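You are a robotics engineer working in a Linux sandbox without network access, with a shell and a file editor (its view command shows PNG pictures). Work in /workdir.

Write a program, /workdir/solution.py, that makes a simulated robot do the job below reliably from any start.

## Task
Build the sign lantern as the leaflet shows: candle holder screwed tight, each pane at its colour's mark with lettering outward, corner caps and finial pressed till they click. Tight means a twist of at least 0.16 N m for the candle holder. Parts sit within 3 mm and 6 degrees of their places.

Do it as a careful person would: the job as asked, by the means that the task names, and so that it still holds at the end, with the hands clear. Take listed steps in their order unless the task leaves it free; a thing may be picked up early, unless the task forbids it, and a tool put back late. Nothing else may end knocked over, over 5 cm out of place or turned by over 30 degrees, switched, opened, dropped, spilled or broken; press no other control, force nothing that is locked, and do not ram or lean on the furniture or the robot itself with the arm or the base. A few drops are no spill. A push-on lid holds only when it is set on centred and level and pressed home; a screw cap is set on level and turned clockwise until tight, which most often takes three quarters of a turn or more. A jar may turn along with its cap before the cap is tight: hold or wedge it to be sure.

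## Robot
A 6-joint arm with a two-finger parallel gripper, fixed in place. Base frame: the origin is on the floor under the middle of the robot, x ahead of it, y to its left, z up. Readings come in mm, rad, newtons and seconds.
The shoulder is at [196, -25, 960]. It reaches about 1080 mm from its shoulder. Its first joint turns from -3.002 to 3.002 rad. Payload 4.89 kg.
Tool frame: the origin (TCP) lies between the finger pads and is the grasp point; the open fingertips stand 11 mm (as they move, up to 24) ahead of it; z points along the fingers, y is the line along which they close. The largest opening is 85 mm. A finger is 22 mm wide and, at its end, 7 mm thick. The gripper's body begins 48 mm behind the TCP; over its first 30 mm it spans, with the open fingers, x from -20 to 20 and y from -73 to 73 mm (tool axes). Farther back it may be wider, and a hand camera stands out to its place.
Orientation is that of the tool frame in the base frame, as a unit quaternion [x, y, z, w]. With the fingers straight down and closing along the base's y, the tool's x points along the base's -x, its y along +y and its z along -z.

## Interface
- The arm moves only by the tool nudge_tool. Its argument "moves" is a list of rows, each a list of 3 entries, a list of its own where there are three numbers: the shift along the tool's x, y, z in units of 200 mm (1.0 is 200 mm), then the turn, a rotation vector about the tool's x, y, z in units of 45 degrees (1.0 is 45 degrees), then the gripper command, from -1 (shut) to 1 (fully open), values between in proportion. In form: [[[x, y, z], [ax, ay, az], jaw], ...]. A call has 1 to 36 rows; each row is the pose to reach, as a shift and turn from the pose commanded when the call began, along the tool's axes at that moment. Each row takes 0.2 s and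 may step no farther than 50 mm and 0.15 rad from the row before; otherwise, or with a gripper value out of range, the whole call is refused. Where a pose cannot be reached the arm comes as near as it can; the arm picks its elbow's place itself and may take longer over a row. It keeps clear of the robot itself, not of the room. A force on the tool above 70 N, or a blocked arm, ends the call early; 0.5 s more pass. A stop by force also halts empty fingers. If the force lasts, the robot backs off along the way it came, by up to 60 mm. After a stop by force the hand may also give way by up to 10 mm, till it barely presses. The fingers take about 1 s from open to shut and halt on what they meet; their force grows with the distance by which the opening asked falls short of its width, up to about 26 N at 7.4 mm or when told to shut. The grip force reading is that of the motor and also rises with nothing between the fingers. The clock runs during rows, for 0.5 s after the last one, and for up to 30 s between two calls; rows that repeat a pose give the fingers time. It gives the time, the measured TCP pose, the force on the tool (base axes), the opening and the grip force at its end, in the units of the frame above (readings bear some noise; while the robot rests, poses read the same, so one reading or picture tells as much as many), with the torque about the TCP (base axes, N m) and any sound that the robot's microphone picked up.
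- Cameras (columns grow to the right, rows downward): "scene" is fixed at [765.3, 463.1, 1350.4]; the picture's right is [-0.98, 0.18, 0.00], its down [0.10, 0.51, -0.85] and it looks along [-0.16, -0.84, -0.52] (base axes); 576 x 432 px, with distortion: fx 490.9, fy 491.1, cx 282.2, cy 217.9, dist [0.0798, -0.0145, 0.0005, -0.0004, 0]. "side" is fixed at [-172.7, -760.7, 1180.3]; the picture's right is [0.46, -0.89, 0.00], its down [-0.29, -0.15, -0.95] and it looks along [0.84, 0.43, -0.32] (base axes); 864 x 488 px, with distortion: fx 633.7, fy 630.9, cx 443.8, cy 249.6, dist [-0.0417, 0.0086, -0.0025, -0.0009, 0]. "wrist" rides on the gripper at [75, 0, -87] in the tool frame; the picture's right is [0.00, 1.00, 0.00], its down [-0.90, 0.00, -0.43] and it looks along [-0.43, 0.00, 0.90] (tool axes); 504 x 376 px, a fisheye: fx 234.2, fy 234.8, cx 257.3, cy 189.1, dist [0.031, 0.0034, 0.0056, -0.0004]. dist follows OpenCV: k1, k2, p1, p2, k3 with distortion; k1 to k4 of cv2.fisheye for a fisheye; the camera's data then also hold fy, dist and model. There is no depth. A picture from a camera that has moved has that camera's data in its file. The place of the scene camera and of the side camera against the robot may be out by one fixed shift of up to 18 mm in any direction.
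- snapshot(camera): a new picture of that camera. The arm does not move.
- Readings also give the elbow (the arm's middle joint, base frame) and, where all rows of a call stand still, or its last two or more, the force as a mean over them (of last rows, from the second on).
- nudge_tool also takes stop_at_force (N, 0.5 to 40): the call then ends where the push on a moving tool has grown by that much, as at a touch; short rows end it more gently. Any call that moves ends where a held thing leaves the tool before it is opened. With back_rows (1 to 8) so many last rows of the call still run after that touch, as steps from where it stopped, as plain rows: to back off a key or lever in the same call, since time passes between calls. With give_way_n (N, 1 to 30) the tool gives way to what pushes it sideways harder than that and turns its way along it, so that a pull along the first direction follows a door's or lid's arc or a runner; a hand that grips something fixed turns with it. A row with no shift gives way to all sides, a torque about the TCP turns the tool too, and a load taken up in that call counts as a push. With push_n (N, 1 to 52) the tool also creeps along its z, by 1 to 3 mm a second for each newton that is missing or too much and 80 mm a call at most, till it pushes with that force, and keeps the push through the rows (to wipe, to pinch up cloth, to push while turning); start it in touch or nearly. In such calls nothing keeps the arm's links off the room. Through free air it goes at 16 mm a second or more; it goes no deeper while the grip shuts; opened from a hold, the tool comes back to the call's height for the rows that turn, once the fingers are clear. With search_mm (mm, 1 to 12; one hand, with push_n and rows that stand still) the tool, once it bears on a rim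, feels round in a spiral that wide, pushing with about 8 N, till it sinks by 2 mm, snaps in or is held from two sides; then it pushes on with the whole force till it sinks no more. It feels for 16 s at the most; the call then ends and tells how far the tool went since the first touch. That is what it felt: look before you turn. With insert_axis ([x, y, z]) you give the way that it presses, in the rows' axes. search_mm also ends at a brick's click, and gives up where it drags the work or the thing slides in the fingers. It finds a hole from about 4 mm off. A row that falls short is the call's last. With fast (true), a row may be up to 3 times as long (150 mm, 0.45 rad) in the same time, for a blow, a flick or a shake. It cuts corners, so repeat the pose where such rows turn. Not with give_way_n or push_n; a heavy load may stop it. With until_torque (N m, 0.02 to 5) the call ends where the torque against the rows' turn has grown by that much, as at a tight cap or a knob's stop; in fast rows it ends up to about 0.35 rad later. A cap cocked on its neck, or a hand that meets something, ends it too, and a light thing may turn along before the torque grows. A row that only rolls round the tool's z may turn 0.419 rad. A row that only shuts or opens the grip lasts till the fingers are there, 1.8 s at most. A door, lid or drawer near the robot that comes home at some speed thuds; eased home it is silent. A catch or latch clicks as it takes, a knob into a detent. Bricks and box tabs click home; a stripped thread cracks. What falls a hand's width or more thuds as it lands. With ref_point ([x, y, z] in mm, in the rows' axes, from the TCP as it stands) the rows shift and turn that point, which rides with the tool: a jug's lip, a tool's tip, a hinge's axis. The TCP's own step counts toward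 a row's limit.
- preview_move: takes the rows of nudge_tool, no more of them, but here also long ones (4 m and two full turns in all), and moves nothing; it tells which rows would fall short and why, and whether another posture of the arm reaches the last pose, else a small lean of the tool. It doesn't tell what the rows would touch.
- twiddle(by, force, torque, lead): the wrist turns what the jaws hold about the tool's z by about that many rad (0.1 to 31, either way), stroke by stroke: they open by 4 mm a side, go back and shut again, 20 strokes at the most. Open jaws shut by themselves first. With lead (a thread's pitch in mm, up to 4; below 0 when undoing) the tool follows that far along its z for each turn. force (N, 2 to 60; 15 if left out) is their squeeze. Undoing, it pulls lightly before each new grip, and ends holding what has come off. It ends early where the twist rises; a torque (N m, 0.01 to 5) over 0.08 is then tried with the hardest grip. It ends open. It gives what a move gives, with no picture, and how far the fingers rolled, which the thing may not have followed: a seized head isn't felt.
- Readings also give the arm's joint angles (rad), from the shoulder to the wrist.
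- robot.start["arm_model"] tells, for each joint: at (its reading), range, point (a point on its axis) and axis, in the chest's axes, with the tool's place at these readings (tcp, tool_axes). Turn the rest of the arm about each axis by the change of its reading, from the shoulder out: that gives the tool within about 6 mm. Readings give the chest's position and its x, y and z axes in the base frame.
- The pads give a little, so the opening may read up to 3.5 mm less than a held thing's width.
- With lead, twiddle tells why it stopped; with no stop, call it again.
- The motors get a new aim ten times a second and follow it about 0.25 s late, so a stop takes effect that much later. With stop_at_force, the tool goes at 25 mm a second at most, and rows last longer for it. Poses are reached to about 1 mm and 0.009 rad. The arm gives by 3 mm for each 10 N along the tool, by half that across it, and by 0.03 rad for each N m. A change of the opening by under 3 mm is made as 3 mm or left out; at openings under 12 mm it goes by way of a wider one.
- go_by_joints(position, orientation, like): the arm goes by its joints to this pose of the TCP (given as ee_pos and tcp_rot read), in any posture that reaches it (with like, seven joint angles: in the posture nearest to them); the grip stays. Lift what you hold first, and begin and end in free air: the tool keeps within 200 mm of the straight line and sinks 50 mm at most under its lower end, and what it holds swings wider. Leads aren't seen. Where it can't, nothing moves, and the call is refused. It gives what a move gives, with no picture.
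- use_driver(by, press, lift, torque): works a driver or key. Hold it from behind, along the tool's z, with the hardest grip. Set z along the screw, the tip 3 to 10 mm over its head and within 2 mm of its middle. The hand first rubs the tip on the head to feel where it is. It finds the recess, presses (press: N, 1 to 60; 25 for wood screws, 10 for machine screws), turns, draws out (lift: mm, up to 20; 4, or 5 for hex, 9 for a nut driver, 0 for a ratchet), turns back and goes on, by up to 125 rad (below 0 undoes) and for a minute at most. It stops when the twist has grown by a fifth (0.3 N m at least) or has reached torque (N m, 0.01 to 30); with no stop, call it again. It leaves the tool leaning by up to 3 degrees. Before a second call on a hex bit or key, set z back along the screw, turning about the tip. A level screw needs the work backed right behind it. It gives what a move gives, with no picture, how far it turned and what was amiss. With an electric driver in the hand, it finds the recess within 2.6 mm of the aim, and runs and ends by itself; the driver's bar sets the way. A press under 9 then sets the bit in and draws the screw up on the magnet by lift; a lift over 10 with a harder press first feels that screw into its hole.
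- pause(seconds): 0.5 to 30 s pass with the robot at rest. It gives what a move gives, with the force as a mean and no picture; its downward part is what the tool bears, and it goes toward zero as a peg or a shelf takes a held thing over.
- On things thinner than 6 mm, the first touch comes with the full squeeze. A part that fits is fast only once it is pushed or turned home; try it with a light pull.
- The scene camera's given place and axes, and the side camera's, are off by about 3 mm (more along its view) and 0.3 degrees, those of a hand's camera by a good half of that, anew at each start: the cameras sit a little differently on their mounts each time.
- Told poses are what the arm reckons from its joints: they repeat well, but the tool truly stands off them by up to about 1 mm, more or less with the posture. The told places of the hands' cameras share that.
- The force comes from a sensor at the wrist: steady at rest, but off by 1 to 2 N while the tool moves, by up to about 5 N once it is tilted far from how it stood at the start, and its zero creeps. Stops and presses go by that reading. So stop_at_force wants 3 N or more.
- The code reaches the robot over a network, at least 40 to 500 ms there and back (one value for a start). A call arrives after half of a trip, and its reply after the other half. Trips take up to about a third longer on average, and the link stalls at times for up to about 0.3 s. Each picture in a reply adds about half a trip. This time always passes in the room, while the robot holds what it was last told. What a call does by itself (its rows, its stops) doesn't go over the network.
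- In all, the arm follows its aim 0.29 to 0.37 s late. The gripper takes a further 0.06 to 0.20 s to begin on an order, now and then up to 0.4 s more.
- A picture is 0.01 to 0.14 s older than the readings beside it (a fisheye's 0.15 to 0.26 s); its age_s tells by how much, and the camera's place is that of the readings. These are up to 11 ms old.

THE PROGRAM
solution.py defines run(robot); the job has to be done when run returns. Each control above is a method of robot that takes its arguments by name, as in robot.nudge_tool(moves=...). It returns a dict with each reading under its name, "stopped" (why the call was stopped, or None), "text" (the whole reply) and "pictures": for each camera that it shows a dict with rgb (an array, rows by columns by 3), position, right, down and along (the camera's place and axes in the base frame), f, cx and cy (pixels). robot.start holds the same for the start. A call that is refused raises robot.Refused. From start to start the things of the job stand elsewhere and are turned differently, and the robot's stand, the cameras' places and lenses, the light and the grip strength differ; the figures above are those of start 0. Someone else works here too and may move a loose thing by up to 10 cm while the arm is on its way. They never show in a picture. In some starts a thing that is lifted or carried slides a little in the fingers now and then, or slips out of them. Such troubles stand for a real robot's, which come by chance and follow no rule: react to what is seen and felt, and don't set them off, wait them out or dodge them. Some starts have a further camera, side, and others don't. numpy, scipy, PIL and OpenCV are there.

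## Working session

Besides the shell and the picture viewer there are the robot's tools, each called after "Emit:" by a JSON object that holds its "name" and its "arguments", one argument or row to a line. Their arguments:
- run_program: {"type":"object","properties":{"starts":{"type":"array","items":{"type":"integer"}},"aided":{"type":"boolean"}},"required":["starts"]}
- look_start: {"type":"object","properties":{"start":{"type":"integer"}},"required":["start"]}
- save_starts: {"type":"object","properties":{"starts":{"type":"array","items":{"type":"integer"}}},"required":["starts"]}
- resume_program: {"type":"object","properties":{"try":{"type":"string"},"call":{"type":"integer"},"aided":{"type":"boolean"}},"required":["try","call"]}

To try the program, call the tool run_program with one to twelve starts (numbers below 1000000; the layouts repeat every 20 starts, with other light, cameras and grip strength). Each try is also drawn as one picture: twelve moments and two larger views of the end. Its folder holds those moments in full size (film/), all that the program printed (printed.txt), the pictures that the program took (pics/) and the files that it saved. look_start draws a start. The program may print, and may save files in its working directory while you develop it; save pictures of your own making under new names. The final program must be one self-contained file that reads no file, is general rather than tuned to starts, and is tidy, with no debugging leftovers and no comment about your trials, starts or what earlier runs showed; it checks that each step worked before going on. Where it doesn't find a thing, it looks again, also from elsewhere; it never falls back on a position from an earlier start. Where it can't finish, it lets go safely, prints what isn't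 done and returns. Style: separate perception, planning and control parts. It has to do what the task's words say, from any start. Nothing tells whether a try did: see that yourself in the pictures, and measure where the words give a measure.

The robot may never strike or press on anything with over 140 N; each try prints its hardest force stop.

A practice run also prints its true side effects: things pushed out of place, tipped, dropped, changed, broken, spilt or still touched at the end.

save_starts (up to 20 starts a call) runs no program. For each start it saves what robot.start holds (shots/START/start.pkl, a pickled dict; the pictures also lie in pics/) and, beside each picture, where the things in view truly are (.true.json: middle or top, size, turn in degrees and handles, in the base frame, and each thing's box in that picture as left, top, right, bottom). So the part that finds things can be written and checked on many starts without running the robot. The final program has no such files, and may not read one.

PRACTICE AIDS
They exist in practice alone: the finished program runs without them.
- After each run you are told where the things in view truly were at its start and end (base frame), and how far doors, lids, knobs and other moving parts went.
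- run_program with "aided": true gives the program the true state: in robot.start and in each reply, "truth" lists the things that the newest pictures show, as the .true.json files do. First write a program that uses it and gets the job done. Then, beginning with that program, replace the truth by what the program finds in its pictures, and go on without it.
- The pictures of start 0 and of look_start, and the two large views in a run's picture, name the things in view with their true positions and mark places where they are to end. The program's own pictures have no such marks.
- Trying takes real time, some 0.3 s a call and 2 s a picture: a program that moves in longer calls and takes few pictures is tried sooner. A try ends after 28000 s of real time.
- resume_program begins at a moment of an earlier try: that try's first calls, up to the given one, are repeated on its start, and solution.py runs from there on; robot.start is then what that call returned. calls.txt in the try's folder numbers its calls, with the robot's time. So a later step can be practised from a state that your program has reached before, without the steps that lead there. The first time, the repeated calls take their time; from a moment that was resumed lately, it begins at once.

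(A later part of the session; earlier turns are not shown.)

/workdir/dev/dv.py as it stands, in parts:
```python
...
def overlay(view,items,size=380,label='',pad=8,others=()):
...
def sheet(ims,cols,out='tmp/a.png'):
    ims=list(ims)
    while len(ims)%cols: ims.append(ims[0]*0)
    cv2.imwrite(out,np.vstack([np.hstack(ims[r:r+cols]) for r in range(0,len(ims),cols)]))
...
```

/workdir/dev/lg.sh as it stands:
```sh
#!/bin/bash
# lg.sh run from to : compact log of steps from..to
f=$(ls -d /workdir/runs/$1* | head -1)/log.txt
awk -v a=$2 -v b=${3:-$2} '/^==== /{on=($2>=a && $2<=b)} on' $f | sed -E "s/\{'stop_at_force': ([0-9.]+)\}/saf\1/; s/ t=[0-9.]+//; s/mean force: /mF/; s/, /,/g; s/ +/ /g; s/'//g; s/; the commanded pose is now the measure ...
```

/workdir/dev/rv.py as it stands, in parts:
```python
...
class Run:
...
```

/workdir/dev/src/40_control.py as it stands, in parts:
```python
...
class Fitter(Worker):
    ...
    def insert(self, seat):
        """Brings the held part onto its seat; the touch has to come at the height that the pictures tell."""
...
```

Emit:
{"name": "run_program", "arguments": {
  "starts": [30,33,27,28,29,31,34,35]
}}

```text
start 30: the program ran to its end; ended at 16 s after 8 calls; force stops 0; side effects: none; picture: runs/016_start30/film.png
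truly, at the start (base frame, mm): sign lantern base middle [720.0, -347.0, 751.0], turned -57.0 degrees; sign candle middle [557.0, -423.0, 759.0], turned -135.0 degrees; glass chimney middle [661.0, -527.0, 770.0], turned -135.0 degrees; lantern post middle [1033.0, -165.0, 807.0], turned -136.0 degrees; lantern post middle [988.0, -208.0, 807.0], turned -136.0 degrees; lantern post middle [943.0, -251.0, 807.0], turned -136.0 degrees; lantern post middle [898.0, -294.0, 807.0], turned -136.0 degrees; green lantern pane middle [512.0, -580.0, 788.0], turned -135.0 degrees; orange lantern pane middle [573.0, -640.0, 788.0], turned -135.0 degrees; blue lantern pane middle [481.0, -549.0, 788.0], turned -135.0 degrees; yellow lantern pane middle [542.0, -610.0, 788.0], turned -135.0 degrees; lantern top frame middle [887.0, -81.0, 747.0], turned -136.0 degrees; lantern roof middle [424.0, -491.0, 765.0], turned -135.0 degrees; candle holder middle [605.0, -470.0, 747.0], turned -135.0 degrees; corner cap middle [753.0, -129.0, 743.0], turned -136.0 degrees; corner cap middle [789.0, -167.0, 743.0], turned -136.0 degrees
truly, at the end (base frame, mm): sign lantern base middle [720.0, -347.0, 751.0], turned -57.0 degrees; sign candle middle [557.0, -423.0, 759.0], turned -135.0 degrees; glass chimney middle [661.0, -527.0, 770.0], turned -135.0 degrees; lantern post middle [1033.0, -165.0, 807.0], turned -136.0 degrees; lantern post middle [988.0, -208.0, 807.0], turned -136.0 degrees; lantern post middle [943.0, -251.0, 807.0], turned -136.0 degrees; lantern post middle [898.0, -294.0, 807.0], turned -136.0 degrees; green lantern pane middle [512.0, -580.0, 788.0], turned -135.0 degrees; orange lantern pane middle [573.0, -640.0, 788.0], turned -135.0 degrees; blue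 lantern pane middle [481.0, -549.0, 788.0], turned -135.0 degrees; yellow lantern pane middle [542.0, -610.0, 788.0], turned -135.0 degrees; lantern top frame middle [887.0, -81.0, 747.0], turned -136.0 degrees; lantern roof middle [424.0, -491.0, 765.0], turned -135.0 degrees; candle holder middle [605.0, -470.0, 747.0], turned -135.0 degrees; corner cap middle [753.0, -129.0, 743.0], turned -136.0 degrees; corner cap middle [789.0, -167.0, 743.0], turned -136.0 degrees
Stopped at finding the kit: the arm was stopped: out of reach. Not done: finding the kit, candle holder, candle, chimney, post 1, post 2, post 3, post 4, yellow pane, blue pane, orange pane, green pane, top frame, corner cap 1, corner cap 2, corner cap 3, corner cap 4, roof, finial.

start 33: the program ran to its end; ended at 1145 s after 521 calls; force stops 0; side effects: none; picture: runs/016_start33/film.png
truly, at the start (base frame, mm): sign lantern base middle [569.0, -494.0, 751.0], turned -138.0 degrees; sign candle middle [451.0, -608.0, 759.0], turned -135.0 degrees; glass chimney middle [555.0, -712.0, 770.0], turned -135.0 degrees; lantern post middle [911.0, -361.0, 807.0], turned -138.0 degrees; lantern post middle [865.0, -403.0, 807.0], turned -138.0 degrees; lantern post middle [818.0, -444.0, 807.0], turned -138.0 degrees; lantern post middle [772.0, -485.0, 807.0], turned -138.0 degrees; green lantern pane middle [406.0, -765.0, 788.0], turned -135.0 degrees; orange lantern pane middle [467.0, -825.0, 788.0], turned -135.0 degrees; blue lantern pane middle [375.0, -735.0, 788.0], turned -135.0 degrees; yellow lantern pane middle [436.0, -795.0, 788.0], turned -135.0 degrees; lantern top frame middle [767.0, -273.0, 747.0], turned -138.0 degrees; lantern roof middle [317.0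, -677.0, 765.0], turned -135.0 degrees; candle holder middle [498.0, -655.0, 747.0], turned -135.0 degrees; corner cap middle [632.0, -317.0, 743.0], turned -138.0 degrees; corner cap middle [667.0, -356.0, 743.0], turned -138.0 degrees
truly, at the end (base frame, mm): sign lantern base middle [569.0, -494.0, 751.0], turned -138.0 degrees; sign candle middle [569.0, -495.0, 800.0], turned -123.0 degrees; glass chimney middle [569.0, -494.0, 811.0], turned -123.0 degrees; lantern post middle [492.0, -490.0, 816.0], turned -139.0 degrees; lantern post middle [574.0, -417.0, 816.0], turned 132.0 degrees; lantern post middle [565.0, -572.0, 816.0], turned 132.0 degrees; lantern post middle [648.0, -499.0, 816.0], turned 132.0 degrees; green lantern pane middle [533.0, -453.0, 812.0], turned -138.0 degrees; orange lantern pane middle [529.0, -531.0, 812.0], turned -48.0 degrees; blue lantern pane middle [607.0, -535.0, 812.0], turned 42.0 degrees; yellow lantern pane middle [611.0, -457.0, 812.0], turned 132.0 degrees; lantern top frame middle [570.0, -494.0, 873.0], turned 132.0 degrees; lantern roof middle [570.0, -495.0, 903.0], turned -138.0 degrees; candle holder middle [569.0, -494.0, 774.0], turned 11.0 degrees; corner cap middle [647.0, -499.0, 888.0], turned -141.0 degrees; corner cap middle [492.0, -490.0, 888.0], turned -147.0 degrees
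The lantern is built.

start 27: the program ran to its end; ended at 1139 s after 577 calls; force stops 0; side effects: none; picture: runs/016_start27/film.png
truly, at the start (base frame, mm): sign lantern base middle [513.0, -357.0, 751.0], turned -144.0 degrees; sign candle middle [383.0, -460.0, 759.0], turned -136.0 degrees; glass chimney middle [486.0, -565.0, 770.0], turned -136.0 degrees; lantern post middle [847.0, -206.0, 807.0], turned -135.0 degrees; lantern post middle [803.0, -250.0, 807.0], turned -135.0 degrees; lantern post middle [759.0, -293.0, 807.0], turned -135.0 degrees; lantern post middle [714.0, -337.0, 807.0], turned -135.0 degrees; green lantern pane middle [335.0, -616.0, 788.0], turned -136.0 degrees; orange lantern pane middle [395.0, -677.0, 788.0], turned -136.0 degrees; blue lantern pane middle [305.0, -585.0, 788.0], turned -136.0 degrees; yellow lantern pane middle [365.0, -646.0, 788.0], turned -136.0 degrees; lantern top frame middle [699.0, -125.0, 747.0], turned -135.0 degrees; lantern roof middle [248.0, -526.0, 765.0], turned -136.0 degrees; candle holder middle [430.0, -508.0, 747.0], turned -136.0 degrees; corner cap middle [566.0, -175.0, 743.0], turned -135.0 degrees; corner cap middle [603.0, -212.0, 743.0], turned -135.0 degrees
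truly, at the end (base frame, mm): sign lantern base middle [513.0, -357.0, 751.0], turned -144.0 degrees; sign candle middle [513.0, -357.0, 800.0], turned -116.0 degrees; glass chimney middle [513.0, -357.0, 811.0], turned -115.0 degrees; lantern post middle [590.0, -369.0, 816.0], turned 126.0 degrees; lantern post middle [436.0, -345.0, 816.0], turned -142.0 degrees; lantern post middle [501.0, -434.0, 816.0], turned 129.0 degrees; lantern post middle [525.0, -280.0, 816.0], turned -144.0 degrees; green lantern pane middle [480.0, -312.0, 812.0], turned -144.0 degrees; orange lantern pane middle [469.0, -389.0, 812.0], turned -54.0 degrees; blue lantern pane middle [545.0, -402.0, 812.0], turned 36.0 degrees; yellow lantern pane middle [558.0, -325.0, 812.0], turned 126.0 degrees; lantern top frame middle [513.0, -357.0, 873.0], turned 126.0 degrees; lantern roof middle [512.0, -357.0, 903.0], turned -144.0 degrees; candle holder middle [513.0, -357.0, 774.0], turned 16.0 degrees; corner cap middle [590.0, -369.0, 888.0], turned -151.0 degrees; corner cap middle [500.0, -434.0, 888.0], turned -145.0 degrees
The lantern is built.

start 28: the program ran to its end; ended at 1188 s after 499 calls; force stops 0; side effects: none; picture: runs/016_start28/film.png
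truly, at the start (base frame, mm): sign lantern base middle [601.0, -427.0, 751.0], turned -142.0 degrees; sign candle middle [416.0, -493.0, 759.0], turned -135.0 degrees; glass chimney middle [520.0, -597.0, 770.0], turned -135.0 degrees; lantern post middle [884.0, -236.0, 807.0], turned -135.0 degrees; lantern post middle [840.0, -280.0, 807.0], turned -135.0 degrees; lantern post middle [796.0, -324.0, 807.0], turned -135.0 degrees; lantern post middle [753.0, -367.0, 807.0], turned -135.0 degrees; green lantern pane middle [371.0, -650.0, 788.0], turned -135.0 degrees; orange lantern pane middle [431.0, -711.0, 788.0], turned -135.0 degrees; blue lantern pane middle [340.0, -620.0, 788.0], turned -135.0 degrees; yellow lantern pane middle [401.0, -681.0, 788.0], turned -135.0 degrees; lantern top frame middle [735.0, -155.0, 747.0], turned -135.0 degrees; lantern roof middle [282.0, -562.0, 765.0], turned -135.0 degrees; candle holder middle [463.0, -541.0, 747.0], turned -135.0 degrees; corner cap middle [603.0, -207.0, 743.0], turned -135.0 degrees; corner cap middle [640.0, -244.0, 743.0], turned -135.0 degrees
truly, at the end (base frame, mm): sign lantern base middle [600.0, -427.0, 751.0], turned -142.0 degrees; sign candle middle [600.0, -427.0, 800.0], turned -112.0 degrees; glass chimney middle [600.0, -428.0, 811.0], turned -126.0 degrees; lantern post middle [591.0, -505.0, 816.0], turned 128.0 degrees; lantern post middle [523.0, -418.0, 816.0], turned -142.0 degrees; lantern post middle [610.0, -350.0, 816.0], turned 128.0 degrees; lantern post middle [678.0, -437.0, 816.0], turned 129.0 degrees; green lantern pane middle [566.0, -384.0, 812.0], turned -142.0 degrees; orange lantern pane middle [557.0, -461.0, 812.0], turned -52.0 degrees; blue lantern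 pane middle [635.0, -471.0, 812.0], turned 38.0 degrees; yellow lantern pane middle [644.0, -394.0, 812.0], turned 128.0 degrees; lantern top frame middle [600.0, -427.0, 873.0], turned 128.0 degrees; lantern roof middle [601.0, -427.0, 902.0], turned -142.0 degrees; candle holder middle [600.0, -427.0, 774.0], turned 53.0 degrees; corner cap middle [678.0, -437.0, 888.0], turned -157.0 degrees; corner cap middle [610.0, -350.0, 888.0], turned -143.0 degrees
The lantern is built.

start 29: the program ran to its end; ended at 1243 s after 568 calls; force stops 0; side effects: none; picture: runs/016_start29/film.png
truly, at the start (base frame, mm): sign lantern base middle [648.0, -273.0, 751.0], turned -149.0 degrees; sign candle middle [510.0, -396.0, 759.0], turned -130.0 degrees; glass chimney middle [622.0, -491.0, 770.0], turned -130.0 degrees; lantern post middle [998.0, -133.0, 807.0], turned -136.0 degrees; lantern post middle [953.0, -176.0, 807.0], turned -136.0 degrees; lantern post middle [909.0, -220.0, 807.0], turned -136.0 degrees; lantern post middle [865.0, -263.0, 807.0], turned -136.0 degrees; green lantern pane middle [478.0, -556.0, 788.0], turned -130.0 degrees; orange lantern pane middle [543.0, -612.0, 788.0], turned -130.0 degrees; blue lantern pane middle [445.0, -529.0, 788.0], turned -130.0 degrees; yellow lantern pane middle [510.0, -584.0, 788.0], turned -130.0 degrees; lantern top frame middle [850.0, -51.0, 747.0], turned -136.0 degrees; lantern roof middle [402.0, -452.0, 765.0], turned -22.0 degrees; candle holder middle [561.0, -439.0, 747.0], turned -130.0 degrees; corner cap middle [717.0, -101.0, 743.0], turned -136.0 degrees; corner cap middle [754.0, -138.0, 743.0], turned -136.0 degrees
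truly, at the end (base frame, mm): sign lantern base middle [648.0, -273.0, 751.0], turned -149.0 degrees; sign candle middle [648.0, -273.0, 800.0], turned -111.0 degrees; glass chimney middle [648.0, -274.0, 811.0], turned -114.0 degrees; lantern post middle [629.0, -349.0, 816.0], turned -149.0 degrees; lantern post middle [572.0, -255.0, 816.0], turned -149.0 degrees; lantern post middle [723.0, -292.0, 816.0], turned 122.0 degrees; lantern post middle [667.0, -198.0, 816.0], turned -148.0 degrees; green lantern pane middle [619.0, -227.0, 812.0], turned -149.0 degrees; orange lantern pane middle [601.0, -302.0, 812.0], turned -59.0 degrees; blue lantern pane middle [676.0, -321.0, 812.0], turned 31.0 degrees; yellow lantern pane middle [695.0, -245.0, 812.0], turned 121.0 degrees; lantern top frame middle [648.0, -273.0, 873.0], turned 121.0 degrees; lantern roof middle [648.0, -273.0, 902.0], turned -59.0 degrees; candle holder middle [648.0, -273.0, 774.0], turned 28.0 degrees; corner cap middle [629.0, -349.0, 888.0], turned -145.0 degrees; corner cap middle [667.0, -198.0, 888.0], turned -129.0 degrees
The lantern is built.

start 31: the program ran to its end; ended at 1130 s after 557 calls; force stops 0; side effects: none; picture: runs/016_start31/film.png
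truly, at the start (base frame, mm): sign lantern base middle [556.0, -326.0, 751.0], turned 57.0 degrees; sign candle middle [400.0, -432.0, 759.0], turned -132.0 degrees; glass chimney middle [509.0, -530.0, 770.0], turned -132.0 degrees; lantern post middle [883.0, -169.0, 807.0], turned -136.0 degrees; lantern post middle [838.0, -212.0, 807.0], turned -136.0 degrees; lantern post middle [794.0, -255.0, 807.0], turned -136.0 degrees; lantern post middle [749.0, -298.0, 807.0], turned -136.0 degrees; green lantern pane middle [362.0, -591.0, 788.0], turned -132.0 degrees; orange lantern pane middle [426.0, -648.0, 788.0], turned -132.0 degrees; blue lantern pane middle [330.0, -562.0, 788.0], turned -132.0 degrees; yellow lantern pane middle [394.0, -619.0, 788.0], turned -132.0 degrees; lantern top frame middle [736.0, -86.0, 747.0], turned -136.0 degrees; lantern roof middle [270.0, -507.0, 765.0], turned -132.0 degrees; candle holder middle [449.0, -476.0, 747.0], turned -132.0 degrees; corner cap middle [603.0, -135.0, 743.0], turned -136.0 degrees; corner cap middle [639.0, -172.0, 743.0], turned -136.0 degrees
truly, at the end (base frame, mm): sign lantern base middle [556.0, -326.0, 751.0], turned 57.0 degrees; sign candle middle [555.0, -326.0, 800.0], turned -120.0 degrees; glass chimney middle [556.0, -327.0, 811.0], turned -120.0 degrees; lantern post middle [540.0, -250.0, 816.0], turned -118.0 degrees; lantern post middle [632.0, -311.0, 816.0], turned 149.0 degrees; lantern post middle [479.0, -342.0, 816.0], turned -120.0 degrees; lantern post middle [572.0, -403.0, 816.0], turned 151.0 degrees; green lantern pane middle [602.0, -357.0, 812.0], turned 56.0 degrees; orange lantern pane middle [586.0, -280.0, 812.0], turned 146.0 degrees; blue lantern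 pane middle [509.0, -297.0, 812.0], turned -124.0 degrees; yellow lantern pane middle [525.0, -372.0, 812.0], turned -34.0 degrees; lantern top frame middle [556.0, -326.0, 873.0], turned 147.0 degrees; lantern roof middle [555.0, -326.0, 903.0], turned -123.0 degrees; candle holder middle [556.0, -326.0, 774.0], turned 14.0 degrees; corner cap middle [572.0, -403.0, 888.0], turned -147.0 degrees; corner cap middle [540.0, -250.0, 888.0], turned -144.0 degrees
The lantern is built.

start 34: the program ran to its end; ended at 996 s after 502 calls; force stops 0; side effects: none; picture: runs/016_start34/film.png
truly, at the start (base frame, mm): sign lantern base middle [565.0, -402.0, 751.0], turned -147.0 degrees; sign candle middle [416.0, -494.0, 759.0], turned -135.0 degrees; glass chimney middle [520.0, -598.0, 770.0], turned -135.0 degrees; lantern post middle [897.0, -225.0, 807.0], turned -131.0 degrees; lantern post middle [856.0, -272.0, 807.0], turned -131.0 degrees; lantern post middle [815.0, -318.0, 807.0], turned -131.0 degrees; lantern post middle [774.0, -365.0, 807.0], turned -131.0 degrees; green lantern pane middle [370.0, -650.0, 788.0], turned -135.0 degrees; orange lantern pane middle [431.0, -711.0, 788.0], turned -135.0 degrees; blue lantern pane middle [340.0, -620.0, 788.0], turned -135.0 degrees; yellow lantern pane middle [401.0, -681.0, 788.0], turned -135.0 degrees; lantern top frame middle [744.0, -154.0, 747.0], turned -131.0 degrees; lantern roof middle [282.0, -562.0, 765.0], turned -135.0 degrees; candle holder middle [463.0, -541.0, 747.0], turned -135.0 degrees; corner cap middle [615.0, -214.0, 743.0], turned -131.0 degrees; corner cap middle [654.0, -249.0, 743.0], turned -131.0 degrees
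truly, at the end (base frame, mm): sign lantern base middle [565.0, -402.0, 751.0], turned -147.0 degrees; sign candle middle [565.0, -402.0, 800.0], turned -117.0 degrees; glass chimney middle [565.0, -402.0, 811.0], turned -131.0 degrees; lantern post middle [549.0, -478.0, 816.0], turned -147.0 degrees; lantern post middle [642.0, -419.0, 816.0], turned 122.0 degrees; lantern post middle [489.0, -386.0, 816.0], turned -149.0 degrees; lantern post middle [582.0, -326.0, 816.0], turned 122.0 degrees; green lantern pane middle [535.0, -355.0, 812.0], turned -147.0 degrees; orange lantern pane middle [519.0, -432.0, 812.0], turned -57.0 degrees; blue lantern pane middle [596.0, -448.0, 812.0], turned 33.0 degrees; yellow lantern pane middle [612.0, -372.0, 812.0], turned 123.0 degrees; lantern top frame middle [565.0, -402.0, 873.0], turned 123.0 degrees; lantern roof middle [565.0, -402.0, 902.0], turned -147.0 degrees; candle holder middle [565.0, -402.0, 774.0], turned 24.0 degrees; corner cap middle [549.0, -478.0, 888.0], turned -157.0 degrees; corner cap middle [489.0, -386.0, 888.0], turned -145.0 degrees
The lantern is built.

start 35: the program ran to its end; ended at 1000 s after 519 calls; force stops 0; side effects: none; picture: runs/016_start35/film.png
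truly, at the start (base frame, mm): sign lantern base middle [577.0, -361.0, 751.0], turned -139.0 degrees; sign candle middle [435.0, -468.0, 759.0], turned -130.0 degrees; glass chimney middle [547.0, -562.0, 770.0], turned -130.0 degrees; lantern post middle [915.0, -216.0, 807.0], turned -143.0 degrees; lantern post middle [866.0, -253.0, 807.0], turned -143.0 degrees; lantern post middle [816.0, -290.0, 807.0], turned -143.0 degrees; lantern post middle [766.0, -327.0, 807.0], turned -143.0 degrees; green lantern pane middle [403.0, -628.0, 788.0], turned -130.0 degrees; orange lantern pane middle [469.0, -683.0, 788.0], turned -130.0 degrees; blue lantern pane middle [370.0, -600.0, 788.0], turned -130.0 degrees; yellow lantern pane middle [436.0, -655.0, 788.0], turned -130.0 degrees; lantern top frame middle [780.0, -115.0, 747.0], turned -143.0 degrees; lantern roof middle [308.0, -547.0, 765.0], turned -130.0 degrees; candle holder middle [486.0, -511.0, 747.0], turned -130.0 degrees; corner cap middle [641.0, -147.0, 743.0], turned -143.0 degrees; corner cap middle [673.0, -189.0, 743.0], turned -143.0 degrees
truly, at the end (base frame, mm): sign lantern base middle [577.0, -361.0, 751.0], turned -139.0 degrees; sign candle middle [577.0, -361.0, 800.0], turned -118.0 degrees; glass chimney middle [578.0, -361.0, 811.0], turned -118.0 degrees; lantern post middle [572.0, -439.0, 816.0], turned 132.0 degrees; lantern post middle [499.0, -356.0, 816.0], turned -139.0 degrees; lantern post middle [583.0, -283.0, 816.0], turned 132.0 degrees; lantern post middle [655.0, -366.0, 816.0], turned 130.0 degrees; green lantern pane middle [542.0, -319.0, 812.0], turned -139.0 degrees; orange lantern pane middle [535.0, -398.0, 812.0], turned -49.0 degrees; blue lantern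 pane middle [614.0, -402.0, 812.0], turned 41.0 degrees; yellow lantern pane middle [619.0, -324.0, 812.0], turned 131.0 degrees; lantern top frame middle [578.0, -361.0, 873.0], turned 131.0 degrees; lantern roof middle [578.0, -361.0, 902.0], turned -139.0 degrees; candle holder middle [577.0, -361.0, 774.0], turned 10.0 degrees; corner cap middle [572.0, -439.0, 888.0], turned -162.0 degrees; corner cap middle [499.0, -356.0, 888.0], turned -162.0 degrees
The lantern is built.
```

```bash
cd /workdir; python dev/an.py 016 420; W=200 dev/lg.sh 016_start30 0 | head -12
```

```text
## 016_start27
  1 candle holder : #44 press
  9 blue pane : #277 GAP 3.8 ; #278 NOTE attempt 1 ; #290 GAP 3.8 ; #291 NOTE attempt 2 ; #303 GAP 3.7
  12 top frame : #374 STOP the held thing left the tool; the commanded pose is now the measured one ; #381 NOTE found top frame [ 722.1 -152.   741.3] yaw 41.2 tilt 0.0 ; #398 press ; #400 SEARCH [-1.5,-2.3,0.1] ; #401 GAP 5.9 ; #402 NOTE attempt 1 ; #404 HELD[98] v1 g2.39 0.2,0.,-4.9 sw-0.2 ; #407 HELD[99] v2 g2.46 0.2,0.,-4.9 sw-0.2
## 016_start28
  1 candle holder : #39 NOTE found candle holder [ 408.  -553.   733.7] yaw 0.0 tilt 0.0 ; #59 press
  14 corner cap 2 : #398 line_up[103] POST_PIN s0.47/15 d[0.8,0.4,0.0]
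## 016_start29
  1 candle holder : #47 press
  2 candle : #116 press ; #118 SEARCH [-1.1,0.5,0.0]
  5 post 2 : #188 confirm[42] POST s0.76/112 d[2.1,-2.3,-1.9]
  7 post 4 : #231 confirm[54] POST s0.75/114 d[1.0,-2.5,-1.5]
  14 corner cap 2 : #418 line_up[99] POST_PIN s0.47/17 d[-0.2,0.8,0.0]
  17 roof : #511 try_to_take[114] ROOF s0.07/171 d[-1.1,1.6,0.0] ; #518 NOTE found roof [ 435.3 -440.8  733.7] yaw 68.3 tilt 0.0
  18 finial : #546 try_to_take[125] FINIAL s0.45/82 d[-0.5,0.3,0.0] ; #567 confirm[129] FINIAL s0.90/71 d[-1.4,0.4,2.2]
## 016_start30
## 016_start31
  2 candle : #123 confirm[24] CANDLE s0.85/98 d[0.6,-0.4,-2.3]
  6 post 3 : #208 confirm[48] POST s0.75/111 d[0.2,-0.4,-2.1]
  7 post 4 : #228 confirm[54] POST s0.79/137 d[0.5,-0.3,-2.3]
  11 green pane : #329 line_up[80] BASE s0.99/72 d[-1.0,-2.1,0.0]
  12 top frame : #361 press ; #363 SEARCH [1.0,-2.0,0.2] ; #364 GAP 5.7 ; #365 NOTE attempt 1 ; #367 HELD[88] v1 g2.25 0.4,0.,-5.2 sw-0.0 ; #370 HELD[89] v2 g2.27 0.4,0.,-5.2 sw-0.0
  13 corner cap 1 : #392 line_up[95] POST_PIN s0.47/15 d[-0.2,0.6,0.0]
  14 corner cap 2 : #434 confirm[102] CAP s0.44/36 d[-0.1,1.4,-0.8]
  16 corner cap 4 : #488 confirm[115] CAP s0.47/36 d[-0.9,0.8,-0.8]
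  17 roof : #513 press ; #515 SEARCH [-3.1,1.3,-3.2] ; #516 GAP 4.2 ; #517 NOTE attempt 1 ; #519 HELD[121] v1 g0.73 -3.9,0.,-0.3 sw4.4 ; #522 HELD[122] v2 g0.76 -3.7,0.,0.1 sw4.8 ; #526 press ; #528 SEARCH [0.1,-2.5,-3.8]
## 016_start33
  1 candle holder : #47 press
  2 candle : #132 confirm[24] CANDLE s0.72/97 d[0.4,-1.0,-2.4]
  9 blue pane : #271 HELD[66] v1 g0.40 -0.,0.,-6.8 sw0.0 ; #274 HELD[67] v2 g0.31 -0.,0.,-6.8 sw0.0
  10 orange pane : #298 HELD[73] v1 g0.31 1.,0.,3.2 sw0.5
  11 green pane : #336 GAP 4.8 ; #337 NOTE attempt 1
  14 corner cap 2 : #420 confirm[102] CAP s0.89/54 d[0.1,0.2,2.1]
  16 corner cap 4 : #448 try_to_take[110] CAP s0.07/54 d[-0.3,0.6,0.0] ; #455 NOTE found corner cap [ 718.2 -304.4  733.5] yaw 0.0 tilt 0.0
## 016_start34
  1 candle holder : #38 STOP the held thing left the tool; the commanded pose is now the measured one ; #45 NOTE found candle holder [ 465.  -537.6  733.5] yaw 0.0 tilt 0.0
  10 orange pane : #304 HELD[79] v1 g0.79 0.,0.,-6.8 sw0.0 ; #307 HELD[80] v2 g0.68 0.,0.,-6.5 sw0.0
  14 corner cap 2 : #410 confirm[106] CAP s0.47/36 d[0.3,0.2,-0.1]
## 016_start35
  1 candle holder : #47 press
  11 green pane : #339 line_up[80] BASE s0.89/90 d[2.1,0.1,0.0]
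  12 top frame : #371 press ; #373 SEARCH [-0.3,-1.1,-18.0]
==== 0 finding the kit
#1 find_lantern.move n=6 p=[546.9,-321.5,1090.2] r=180.0/0.0,0.0 F=[0.1,-0.5,-0.1] T=[0.07,0.0,-0.01] w=85.2/0.0 
#2 find_lantern.move n=9 p=[573.0,-311.7,1089.8] r=148.6/-0.1,-0.1 F=[-0.4,-0.6,-0.1] T=[0.07,-0.06,-0.01] w=85.2/0.0 
#3 LOOK 0 do.survey.find_lantern [ 573. -311.7 1089.8]
#4 find_lantern.move n=15 p=[701.7,-393.4,861.7] r=72.2/-0.0,0.3 F=[-0.3,-0.3,0.2] T=[0.04,-0.06,0.02] w=85.2/0.0 
#5 LOOK 1 do.survey.find_lantern [ 701.9 -393.8 861.8]
#6 find_lantern.move n=17 p=[785.5,-389.4,860.2] r=145.2/-16.0,10.9 F=[-0.1,-0.5,0.6] T=[0.1,-0.06,-0.02] w=85.2/0.1 out of reach,approached as far as the arm can: row 14 (row 14: joint 3 at its end (
Traceback (most recent call last):
 File "solution.py",line 1656,in do
 try: _do(b,step)
 ~~~^^^^^^^^^
 File "solution.py",line 1453,in do
```

View /workdir/runs/016_start33/film.png

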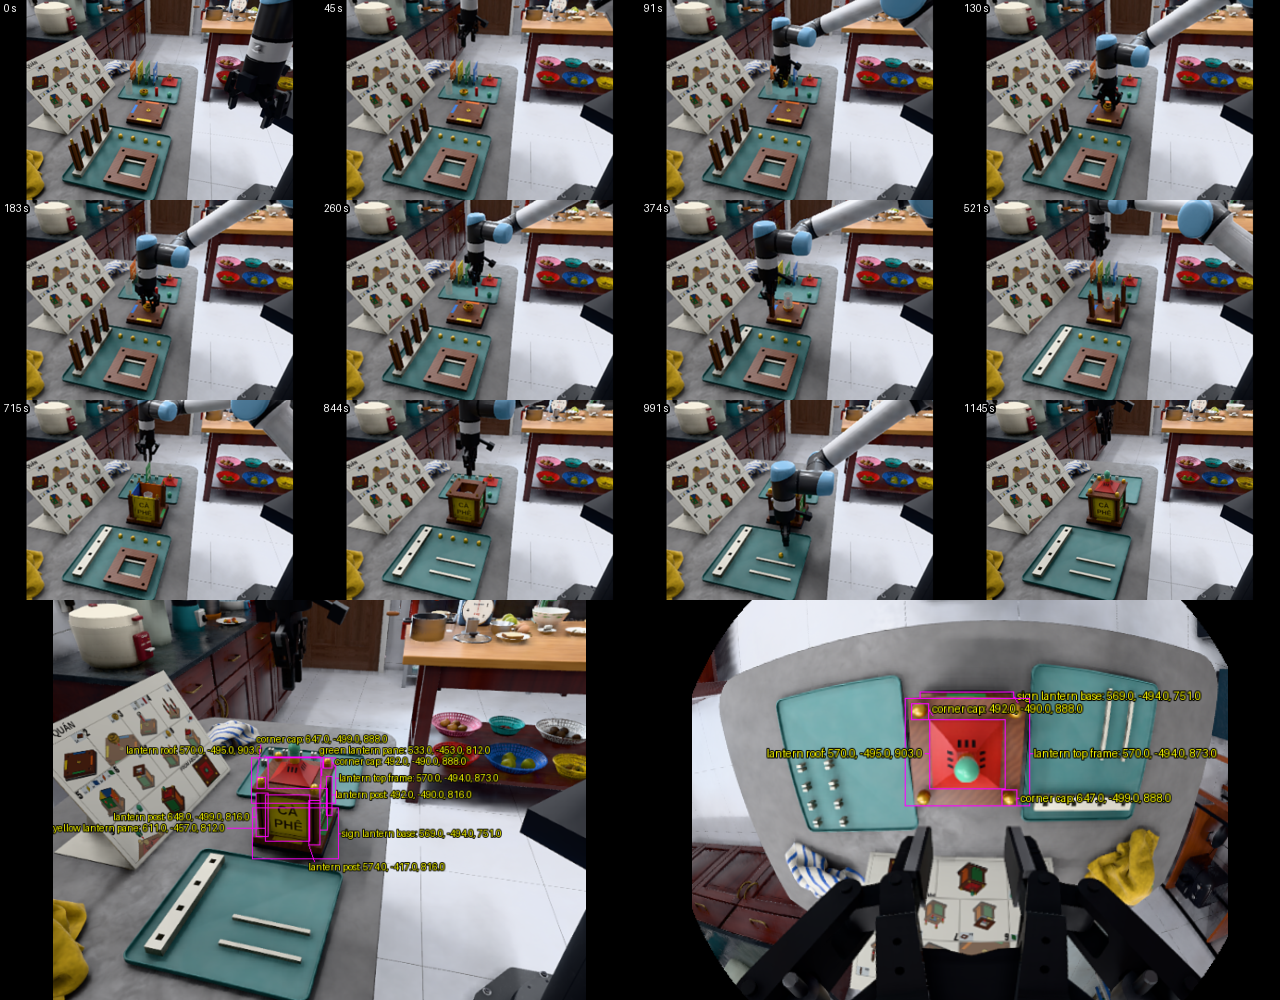

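```bash
cd /workdir && W=250 dev/lg.sh 016_start27 12 | cut -c1-250 | head -52; W=250 dev/lg.sh 016_start34 1 | head -16; grep "#37[2-5] \|#3[6-9] " runs/016_start27/log.txt runs/016_start34/log.txt | grep -o "#[0-9]* \| t=[0-9.]*" | tr -d '\n'
```

```text
==== 12 top frame
#365 travel.move n=27 p=[699.6,-181.9,923.9] r=198.2/-0.2,-0.1 F=[0.9,1.2,0.0] T=[-0.19,0.13,0.0] w=50.0/0.0 
#366 travel.move n=11 p=[735.9,-161.2,840.2] r=224.5/0.2,0.2 F=[1.2,1.0,1.0] T=[-0.16,0.19,0.0] w=50.0/0.0 
#367 LOOK 87 take.take.look_over [ 735.6 -161.7 840.5]
 fit FRAME [ 699.2 -125.1 741.3] yaw -135.7 tilt 0.0 sup 1.00/256 d=[-0.16,-0.03,0.0] r=[ 0. 0. -0.]
#368 take.move n=9 p=[736.7,-164.4,815.9] r=224.5/0.2,0.2 F=[1.1,1.6,0.9] T=[-0.24,0.16,0.01] w=50.0/0.0 
#369 take.feel n=11 saf8.0 p=[736.9,-164.2,760.8] r=224.5/0.2,0.2 F=[1.1,1.8,1.1] T=[-0.29,0.15,0.01] w=50.0/0.0 
#370 LOOK 88 put_on.take.take [ 737. -164.4 761. ]
 fit FRAME [ 699.8 -125.4 741.3] yaw -135.7 tilt 0.0 sup 0.70/215 d=[0.64,-0.28,0.0] r=[ 0. 0. -0.]
 fit FRAME [ 699.4 -125.2 741.3] yaw -135.8 tilt 0.0 sup 0.82/472 d=[0.2,-0.03,0.0] r=[ 0. 0. -0.1]
#371 take.work_fingers n=3 p=[736.9,-164.1,761.0] r=224.5/0.2,0.2 F=[0.7,1.7,0.5] T=[-0.31,0.08,0.02] w=32.1/30.2 mF[0.94,1.61,1.29]
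#372 LOOK 89 put_on.take.take [ 737. -164.3 761.1]
#373 take.move n=6 p=[736.4,-163.9,810.7] r=224.5/0.2,0.1 F=[1.0,0.8,-0.4] T=[-0.17,0.13,-0.01] w=32.1/29.4 
 took lean 0
#374 travel.move n=24 p=[736.7,-163.9,930.9] r=224.5/0.2,0.1 F=[0.9,1.3,-0.1] T=[-0.22,0.13,0.0] w=0.0/24.1 stopped in row 6: the held thing left the tool (=meas)
#375 do.move n=6 p=[736.4,-163.5,981.0] r=224.5/0.2,0.2 F=[1.1,1.4,0.3] T=[-0.23,0.17,-0.01] w=0.0/24.0 
#376 travel.move n=26 p=[679.4,-81.2,948.7] r=114.0/8.8,-19.9 F=[0.8,1.2,1.1] T=[-0.12,0.15,-0.08] w=0.0/24.0 
#377 LOOK 90 search_for.scan.look_at [679.4 -81.1 948.6]
#378 travel.move n=19 p=[720.9,-129.0,953.4] r=168.9/3.2,-0.5 F=[1.1,1.4,0.5] T=[-0.22,0.18,-0.01] w=0.0/24.0 
#379 LOOK 91 search_for.scan.look_at [ 720.9 -129.2 953.1]
#380 travel.move n=19 p=[664.8,-158.4,948.8] r=223.7/15.8,14.9 F=[1.1,0.4,2.0] T=[-0.12,0.22,0.06] w=0.0/25.0 
#381 LOOK 92 search_for.scan.look_at [ 664.8 -158.3 948.6]
NOTE found top frame [ 722.1 -152. 741.3] yaw 41.2 tilt 0.0
#382 travel.move n=15 p=[757.8,-192.7,839.7] r=221.2/0.1,0.0 F=[1.0,1.3,0.5] T=[-0.19,0.16,0.0] w=50.0/0.0 
#383 LOOK 93 take.take.look_over [ 757.9 -192.9 840. ]
 fit FRAME [ 722.2 -151.3 741.3] yaw -138.4 tilt 0.0 sup 0.57/256 d=[0.12,0.68,0.0] r=[0. 0. 0.3]
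#384 take.move n=9 p=[758.0,-191.7,815.3] r=221.7/0.1,0.0 F=[0.7,1.6,1.1] T=[-0.25,0.11,-0.01] w=50.0/0.1 
#385 take.feel n=11 saf8.0 p=[758.2,-191.9,760.1] r=221.7/-0.0,0.1 F=[1.1,1.0,1.1] T=[-0.16,0.16,0.01] w=50.0/0.0 
#386 LOOK 94 put_on.take.take [ 757.9 -192. 760. ]
 fit FRAME [ 722. -150.7 741.3] yaw -138.4 tilt 0.0 sup 0.51/215 d=[-0.21,0.56,0.0] r=[0. 0. 0.1]
 fit FRAME [ 722.1 -150.8 741.3] yaw -138.4 tilt 0.0 sup 0.54/470 d=[-0.16,0.49,0.0] r=[0. 0. 0.]
#387 settle.move n=5 p=[758.0,-190.8,760.4] r=221.7/0.1,0.0 F=[1.3,0.9,1.0] T=[-0.15,0.18,-0.01] w=50.0/0.1 
#388 take.work_fingers n=3 p=[757.9,-190.8,760.4] r=221.7/0.0,0.0 F=[1.5,0.9,1.4] T=[-0.2,0.18,0.0] w=32.4/29.8 mF[1.12,1.08,1.08]
#389 LOOK 95 put_on.take.take [ 757.9 -191.1 760.4]
#390 take.move n=6 p=[758.7,-190.5,810.2] r=221.7/0.0,0.0 F=[0.8,0.8,-1.1] T=[-0.17,0.08,-0.02] w=32.4/29.6 
 took lean 0
#391 travel.move n=24 p=[442.2,-383.5,948.4] r=125.3/-0.1,-0.1 F=[1.7,0.9,-0.3] T=[-0.17,0.29,-0.01] w=32.4/29.9 
#392 LOOK 96 put_on.insert.line_up [ 442.3 -383.4 948.4]
 held FRAME gain 0.03 foot [-0. 0. -5.4] swing -0.0 views 1 sw 0
 fit BASE [ 512. -357. 757.3] yaw -54.8 tilt 0.0 sup 0.00/0 d=[0.0,0.0,0.0] r=[0. 0. 0.]
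#393 line_up.move n=5 p=[468.3,-387.9,947.9] r=125.3/-0.1,-0.1 F=[0.9,1.3,-0.4] T=[-0.25,0.18,-0.01] w=32.4/29.2 
#394 line_up.feel n=9 saf4.0 p=[468.4,-388.2,915.1] r=125.3/-0.1,-0.1 F=[1.4,1.0,-0.3] T=[-0.2,0.26,0.01] w=32.4/29.8 
#395 LOOK 97 put_on.insert.line_up [ 468.4 -388.2 915.2]
 held FRAME gain 0.12 foot [-0. 0. -5.4] swing -0.0 views 2 sw 0
 fit BASE [ 512. -356.4 757.3] yaw -54.3 tilt 0.0 sup 0.85/27 d=[-0.04,0.56,0.0] r=[0. 0. 0.5]
#396 line_up.move n=1 p=[468.4,-388.2,915.3] r=125.3/-0.1,-0.1 F=[1.4,1.0,0.1] T=[-0.2,0.25,0.01] w=32.4/29.8 mF[1.28,1.12,-0.08]
#397 lower.feel n=34 saf4.0 p=[468.3,-388.5,893.9] r=125.3/-0.1,-0.1 F=[0.7,1.6,0.8] T=[-0.31,0.16,0.0] w=32.4/29.9 stopped in row 24: force
#398 lower.press n=4 {push_n: 10,insert_axis: [-0.0,-0.0,1.0]} p=[468.3,-388.8,892.2] r=125.3/-0.2,-0.2 F=[0.6,1.5,8.7] T=[-0.22,0.33,0.0] w=32.1/30.3 mF[0.8,1.33,6.26]
#399 lower.press n=2 p=[468.3,-388.4,892.3] r=125.3/-0.1,-0.1 F=[1.2,1.0,0.9] T=[-0.24,0.22,-0.01] w=32.1/30.2 
#400 lower.press n=4 {push_n: 12,insert_axis: [-0.0,-0.0,1.0],search_mm: 3} p=[466.9,-390.9,892.6] r=125.9/0.2,0.2 F=[3.5,2.8,7.9] T=[-0.08,0.27,-0.01] w=32.1/29.7 mF[1.12,1.17,7.52] | the tool went since the first touch: [-1.5,-2.3,0.1]
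#401 lower.press n=2 p=[466.9,-389.8,892.3] r=125.4/0.3,-0.0 F=[2.1,1.4,0.2] T=[-0.26,0.27,0.0] w=32.1/29.6 
 gap 5.9 off [-1. -1.5]
==== 1 candle holder
#29 travel.move n=28 p=[464.1,-539.7,839.9] r=120.2/-0.2,-0.1 F=[0.6,-0.3,-0.5] T=[0.05,0.06,0.0] w=63.1/0.0 
#30 LOOK 13 take.take.look_over [ 464.1 -539.7 839.8]
 fit HOLDER [ 464.2 -540.6 733.5] yaw 120.0 tilt 0.0 sup 0.75/178 d=[-0.15,-0.25,0.0] r=[0. 0. 0.]
#31 take.move n=9 p=[464.2,-540.1,815.0] r=120.2/-0.1,-0.2 F=[-0.1,0.1,-0.4] T=[-0.02,-0.03,-0.01] w=63.1/0.0 
#32 take.feel n=11 saf8.0 p=[464.2,-539.7,760.1] r=120.2/-0.2,-0.1 F=[0.3,0.4,-0.3] T=[-0.08,0.02,0.0] w=63.1/0.0 
#33 LOOK 14 fit_holder.take.take [ 464.5 -539.6 760.1]
 fit HOLDER [ 464.7 -540.7 733.5] yaw 120.0 tilt 0.0 sup 0.86/181 d=[0.46,-0.09,0.0] r=[0. 0. 0.]
 fit HOLDER [ 464.5 -540.7 733.5] yaw 120.0 tilt 0.0 sup 0.75/359 d=[0.32,-0.1,0.0] r=[0. 0. 0.]
#34 settle.move n=5 p=[463.6,-541.1,760.3] r=120.2/-0.2,-0.1 F=[0.1,0.5,-0.6] T=[-0.07,0.02,0.0] w=63.1/0.0 
#35 settle.move n=5 p=[464.5,-540.9,760.1] r=120.2/-0.2,-0.1 F=[-0.3,0.5,-0.3] T=[-0.1,-0.05,0.0] w=63.1/0.0 
#36 take.work_fingers n=3 p=[464.8,-541.3,760.4] r=120.2/-0.2,-0.1 F=[0.0,0.3,0.8] T=[-0.05,0.0,0.0] w=43.7/41.1 mF[-0.1,0.36,0.42]
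#37 LOOK 15 fit_holder.take.take [ 464.6 -541.3 760.3]
#38 take.move n=6 p=[464.8,-541.4,809.5] r=120.2/-0.2,-0.1 F=[0.7,-0.5,-1.0] T=[0.05,0.1,-0.02] w=5.3/2.2 stopped in row 6: the held thing left the tool (=meas)
#39 do.move n=6 p=[464.6,-541.2,859.8] r=120.2/-0.2,-0.1 F=[0.1,-0.3,-1.5] T=[0.02,0.01,-0.01] w=0.0/33.9 
#40 travel.move n=19 p=[479.3,-495.2,940.8] r=71.7/-6.4,-20.8 F=[-0.1,-0.8,0.0] T=[0.1,-0.03,0.0] w=0.0/33.8 
#36  t=81.1#37  t=87.5#38 #39  t=89.4#372 #373  t=758.5#374  t=760.2#375  t=762.1#36  t=84.5#37 #38  t=86.1#39  t=88.0#372  t=767.8#373  t=769.7#374 #375  t=771.7
```

```bash
cd /workdir && W=200 dev/lg.sh 016_start31 12 | grep "held\|gap\|LOOK"; W=220 dev/lg.sh 016_start31 17 | tail -36; cat > dev/t7.py <<'E'
import sys; sys.path.insert(0,'/workdir/dev')
from rv import *
ims=[]
for d,ks in (('016_start27',(96,97,98)),('016_start31',(86,87,88)),('016_start31',(119,120,121))):
    r=Run(d)
    for k in ks:
        v=r[k]; ims.append(overlay(v,[v.fits[0][:2]],400,f'{d[-2:]} {k} {v.fits[0][2]:.2f}'))
sheet(ims,3)
E
python dev/t7.py
```

```text
#345 LOOK 83 take.take.look_over [ 769.7 -121.2 840. ]
#348 LOOK 84 put_on.take.take [ 773.4 -124.9 760.6]
#351 LOOK 85 put_on.take.take [ 773.4 -124.9 760.8]
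#354 LOOK 86 put_on.insert.line_up [ 504.7 -381.8 949.4]
 held FRAME gain 0.01 foot [ 0. 0. -0.1] swing -0.0 views 1 sw 0
#357 LOOK 87 put_on.insert.line_up [ 526. -372.1 915.8]
 held FRAME gain -0.04 foot [0. 0. 0.2] swing -0.0 views 2 sw 0
 gap 5.7 off [-0.3 -1.2]
#367 LOOK 88 put_on.insert.line_up [ 532.8 -397.6 947.9]
 held FRAME gain 2.25 foot [ 0.4 0. -5.2] swing -0.0 views 1 sw 4
#370 LOOK 89 put_on.insert.line_up [ 525.8 -372.7 921.4]
 held FRAME gain 2.27 foot [ 0.4 0. -5.2] swing -0.0 views 2 sw 4
 gap -0.0 off [0.5 0.1]
#378 LOOK 90 put_on.leave_on.confirm [ 526.9 -372.4 946.6]
#508 line_up.feel n=9 saf4.0 p=[556.3,-326.3,951.5] r=148.2/0.0,0.0 F=[-0.4,0.6,-1.0] T=[-0.1,-0.08,0.0] w=19.9/26.5 
#509 LOOK 120 put_on.insert.line_up [ 556.2 -326.3 951.8]
 held ROOF gain -0.05 foot [ 0. 0. -1.1] swing 0.0 views 2 sw 0
 fit FRAME [ 555.8 -326.5 867.4] yaw 147.3 tilt 0.0 sup 0.87/104 d=[-0.35,0.08,0.0] r=[0. 0. 0.3]
#510 line_up.move n=1 p=[556.2,-326.3,951.5] r=148.2/-0.1,0.0 F=[-0.1,0.5,-1.0] T=[-0.1,-0.04,-0.01] w=19.9/26.7 mF[-0.41,0.6,-1.02]
#511 settle.move n=5 p=[556.3,-326.3,951.1] r=147.4/-0.1,0.0 F=[-0.2,0.1,-1.1] T=[-0.02,-0.06,-0.02] w=19.9/26.9 
#512 lower.feel n=21 saf4.0 p=[556.4,-326.4,943.7] r=147.4/-0.1,0.0 F=[-0.2,0.8,0.3] T=[-0.12,-0.03,-0.01] w=19.9/27.2 stopped in row 11: force
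#513 lower.press n=4 {push_n: 10,insert_axis: [-0.0,0.0,1.0]} p=[556.5,-326.7,943.1] r=147.5/0.1,-0.0 F=[-1.3,0.1,7.6] T=[0.01,-0.11,0.07] w=19.9/26.9 mF[-0.94,0.33,6.56]
#514 lower.press n=2 p=[556.0,-326.5,943.1] r=147.4/0.1,0.1 F=[0.6,-0.1,2.7] T=[-0.03,-0.14,0.0] w=19.9/27.3 
#515 lower.press n=4 {push_n: 12,insert_axis: [-0.0,0.0,1.0],search_mm: 3} p=[553.3,-325.6,939.9] r=148.1/-0.7,-0.3 F=[1.0,-0.4,6.8] T=[-0.05,-0.08,0.05] w=19.9/27.1 mF[-0.03,1.38,6.83] | the tool went since the first to
#516 lower.press n=2 p=[552.5,-325.2,940.1] r=148.1/-0.8,-0.3 F=[0.9,0.1,2.5] T=[-0.08,-0.11,0.03] w=19.9/26.2 
 gap 4.2 off [-4.2 1. ]
#517 insert.move n=6 p=[553.5,-325.1,983.4] r=148.0/-0.8,-0.3 F=[-0.4,0.3,-1.7] T=[-0.04,-0.06,-0.01] w=19.9/26.8 
NOTE attempt 1
#518 travel.move n=13 p=[561.7,-351.6,984.5] r=149.2/-0.9,-0.1 F=[0.0,0.9,-0.7] T=[-0.14,-0.01,0.03] w=19.9/26.6 
#519 LOOK 121 put_on.insert.line_up [ 562. -351.5 984.7]
 held ROOF gain 0.73 foot [-3.9 0. -0.3] swing 4.4 views 1 sw 4
 fit FRAME [ 555.2 -326.5 867.4] yaw 147.0 tilt 0.0 sup 0.97/120 d=[-0.62,0.05,0.0] r=[ 0. 0. -0.4]
#520 line_up.move n=5 p=[555.9,-326.8,985.5] r=148.7/-4.6,2.1 F=[0.1,-0.1,-1.6] T=[0.0,0.0,0.01] w=19.9/26.7 
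#521 line_up.feel n=9 saf4.0 p=[555.6,-326.8,952.5] r=148.7/-4.5,2.1 F=[-0.1,0.4,-1.0] T=[-0.05,-0.05,0.01] w=19.9/26.8 
#522 LOOK 122 put_on.insert.line_up [ 555.8 -326.8 952.4]
 held ROOF gain 0.76 foot [-3.7 0. 0.1] swing 4.8 views 2 sw 4
 fit FRAME [ 555.4 -326.8 867.4] yaw 146.9 tilt 0.0 sup 0.84/97 d=[0.15,-0.29,0.0] r=[ 0. 0. -0.1]
#523 line_up.move n=5 p=[555.7,-326.8,952.2] r=148.7/-4.5,2.1 F=[0.0,0.5,-0.6] T=[-0.05,-0.04,0.01] w=19.9/26.8 mF[0.07,0.47,-0.61]
#524 settle.move n=5 p=[557.3,-327.8,952.8] r=147.1/-4.3,2.8 F=[0.3,0.2,-0.9] T=[-0.03,0.02,0.0] w=19.9/26.4 
#525 lower.feel n=22 saf4.0 p=[557.2,-328.0,941.9] r=147.1/-4.3,2.8 F=[-0.2,0.8,0.3] T=[-0.09,0.0,0.02] w=19.9/26.7 stopped in row 14: force
#526 lower.press n=4 {push_n: 10,insert_axis: [-0.08,-0.01,1.0]} p=[557.0,-328.2,940.0] r=147.2/-4.2,2.7 F=[-1.4,1.2,4.7] T=[0.0,-0.09,0.06] w=19.9/26.7 mF[-1.11,0.96,4.76]
#527 lower.press n=2 p=[556.2,-327.6,939.8] r=147.1/-4.3,2.8 F=[-0.3,0.6,0.2] T=[-0.03,-0.08,0.03] w=19.9/27.1 
#528 lower.press n=4 {push_n: 12,insert_axis: [-0.08,-0.01,1.0],search_mm: 3} p=[556.2,-330.3,935.8] r=147.9/-4.8,3.1 F=[1.8,4.7,7.1] T=[-0.12,0.01,0.04] w=19.9/26.4 mF[0.74,1.02,6.92] | the tool went since the first tou
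#529 lower.press n=2 p=[556.2,-329.9,935.8] r=147.9/-4.8,3.1 F=[0.5,2.5,0.2] T=[-0.09,-0.07,0.04] w=19.9/26.2 
 gap -0.2 off [-1.5 -1.6]
#530 let_go.work_fingers n=3 p=[555.8,-330.8,935.9] r=147.9/-4.8,3.1 F=[0.0,0.5,-0.2] T=[-0.07,0.0,-0.01] w=34.0/0.1 mF[0.07,0.99,-0.03]
#531 let_go.move n=6 p=[560.2,-332.7,990.2] r=147.9/-4.8,3.1 F=[-0.5,0.5,-0.5] T=[-0.09,-0.08,-0.01] w=34.0/0.1 
#532 LOOK 123 put_on.leave_on.confirm [ 560.2 -332.5 990.3]
 fit ROOF [ 554.8 -326.8 871.4] yaw 147.2 tilt 0.0 sup 0.90/186 d=[-0.52,-0.01,0.4] r=[0. 0. 0.3]
 step took 125s
```

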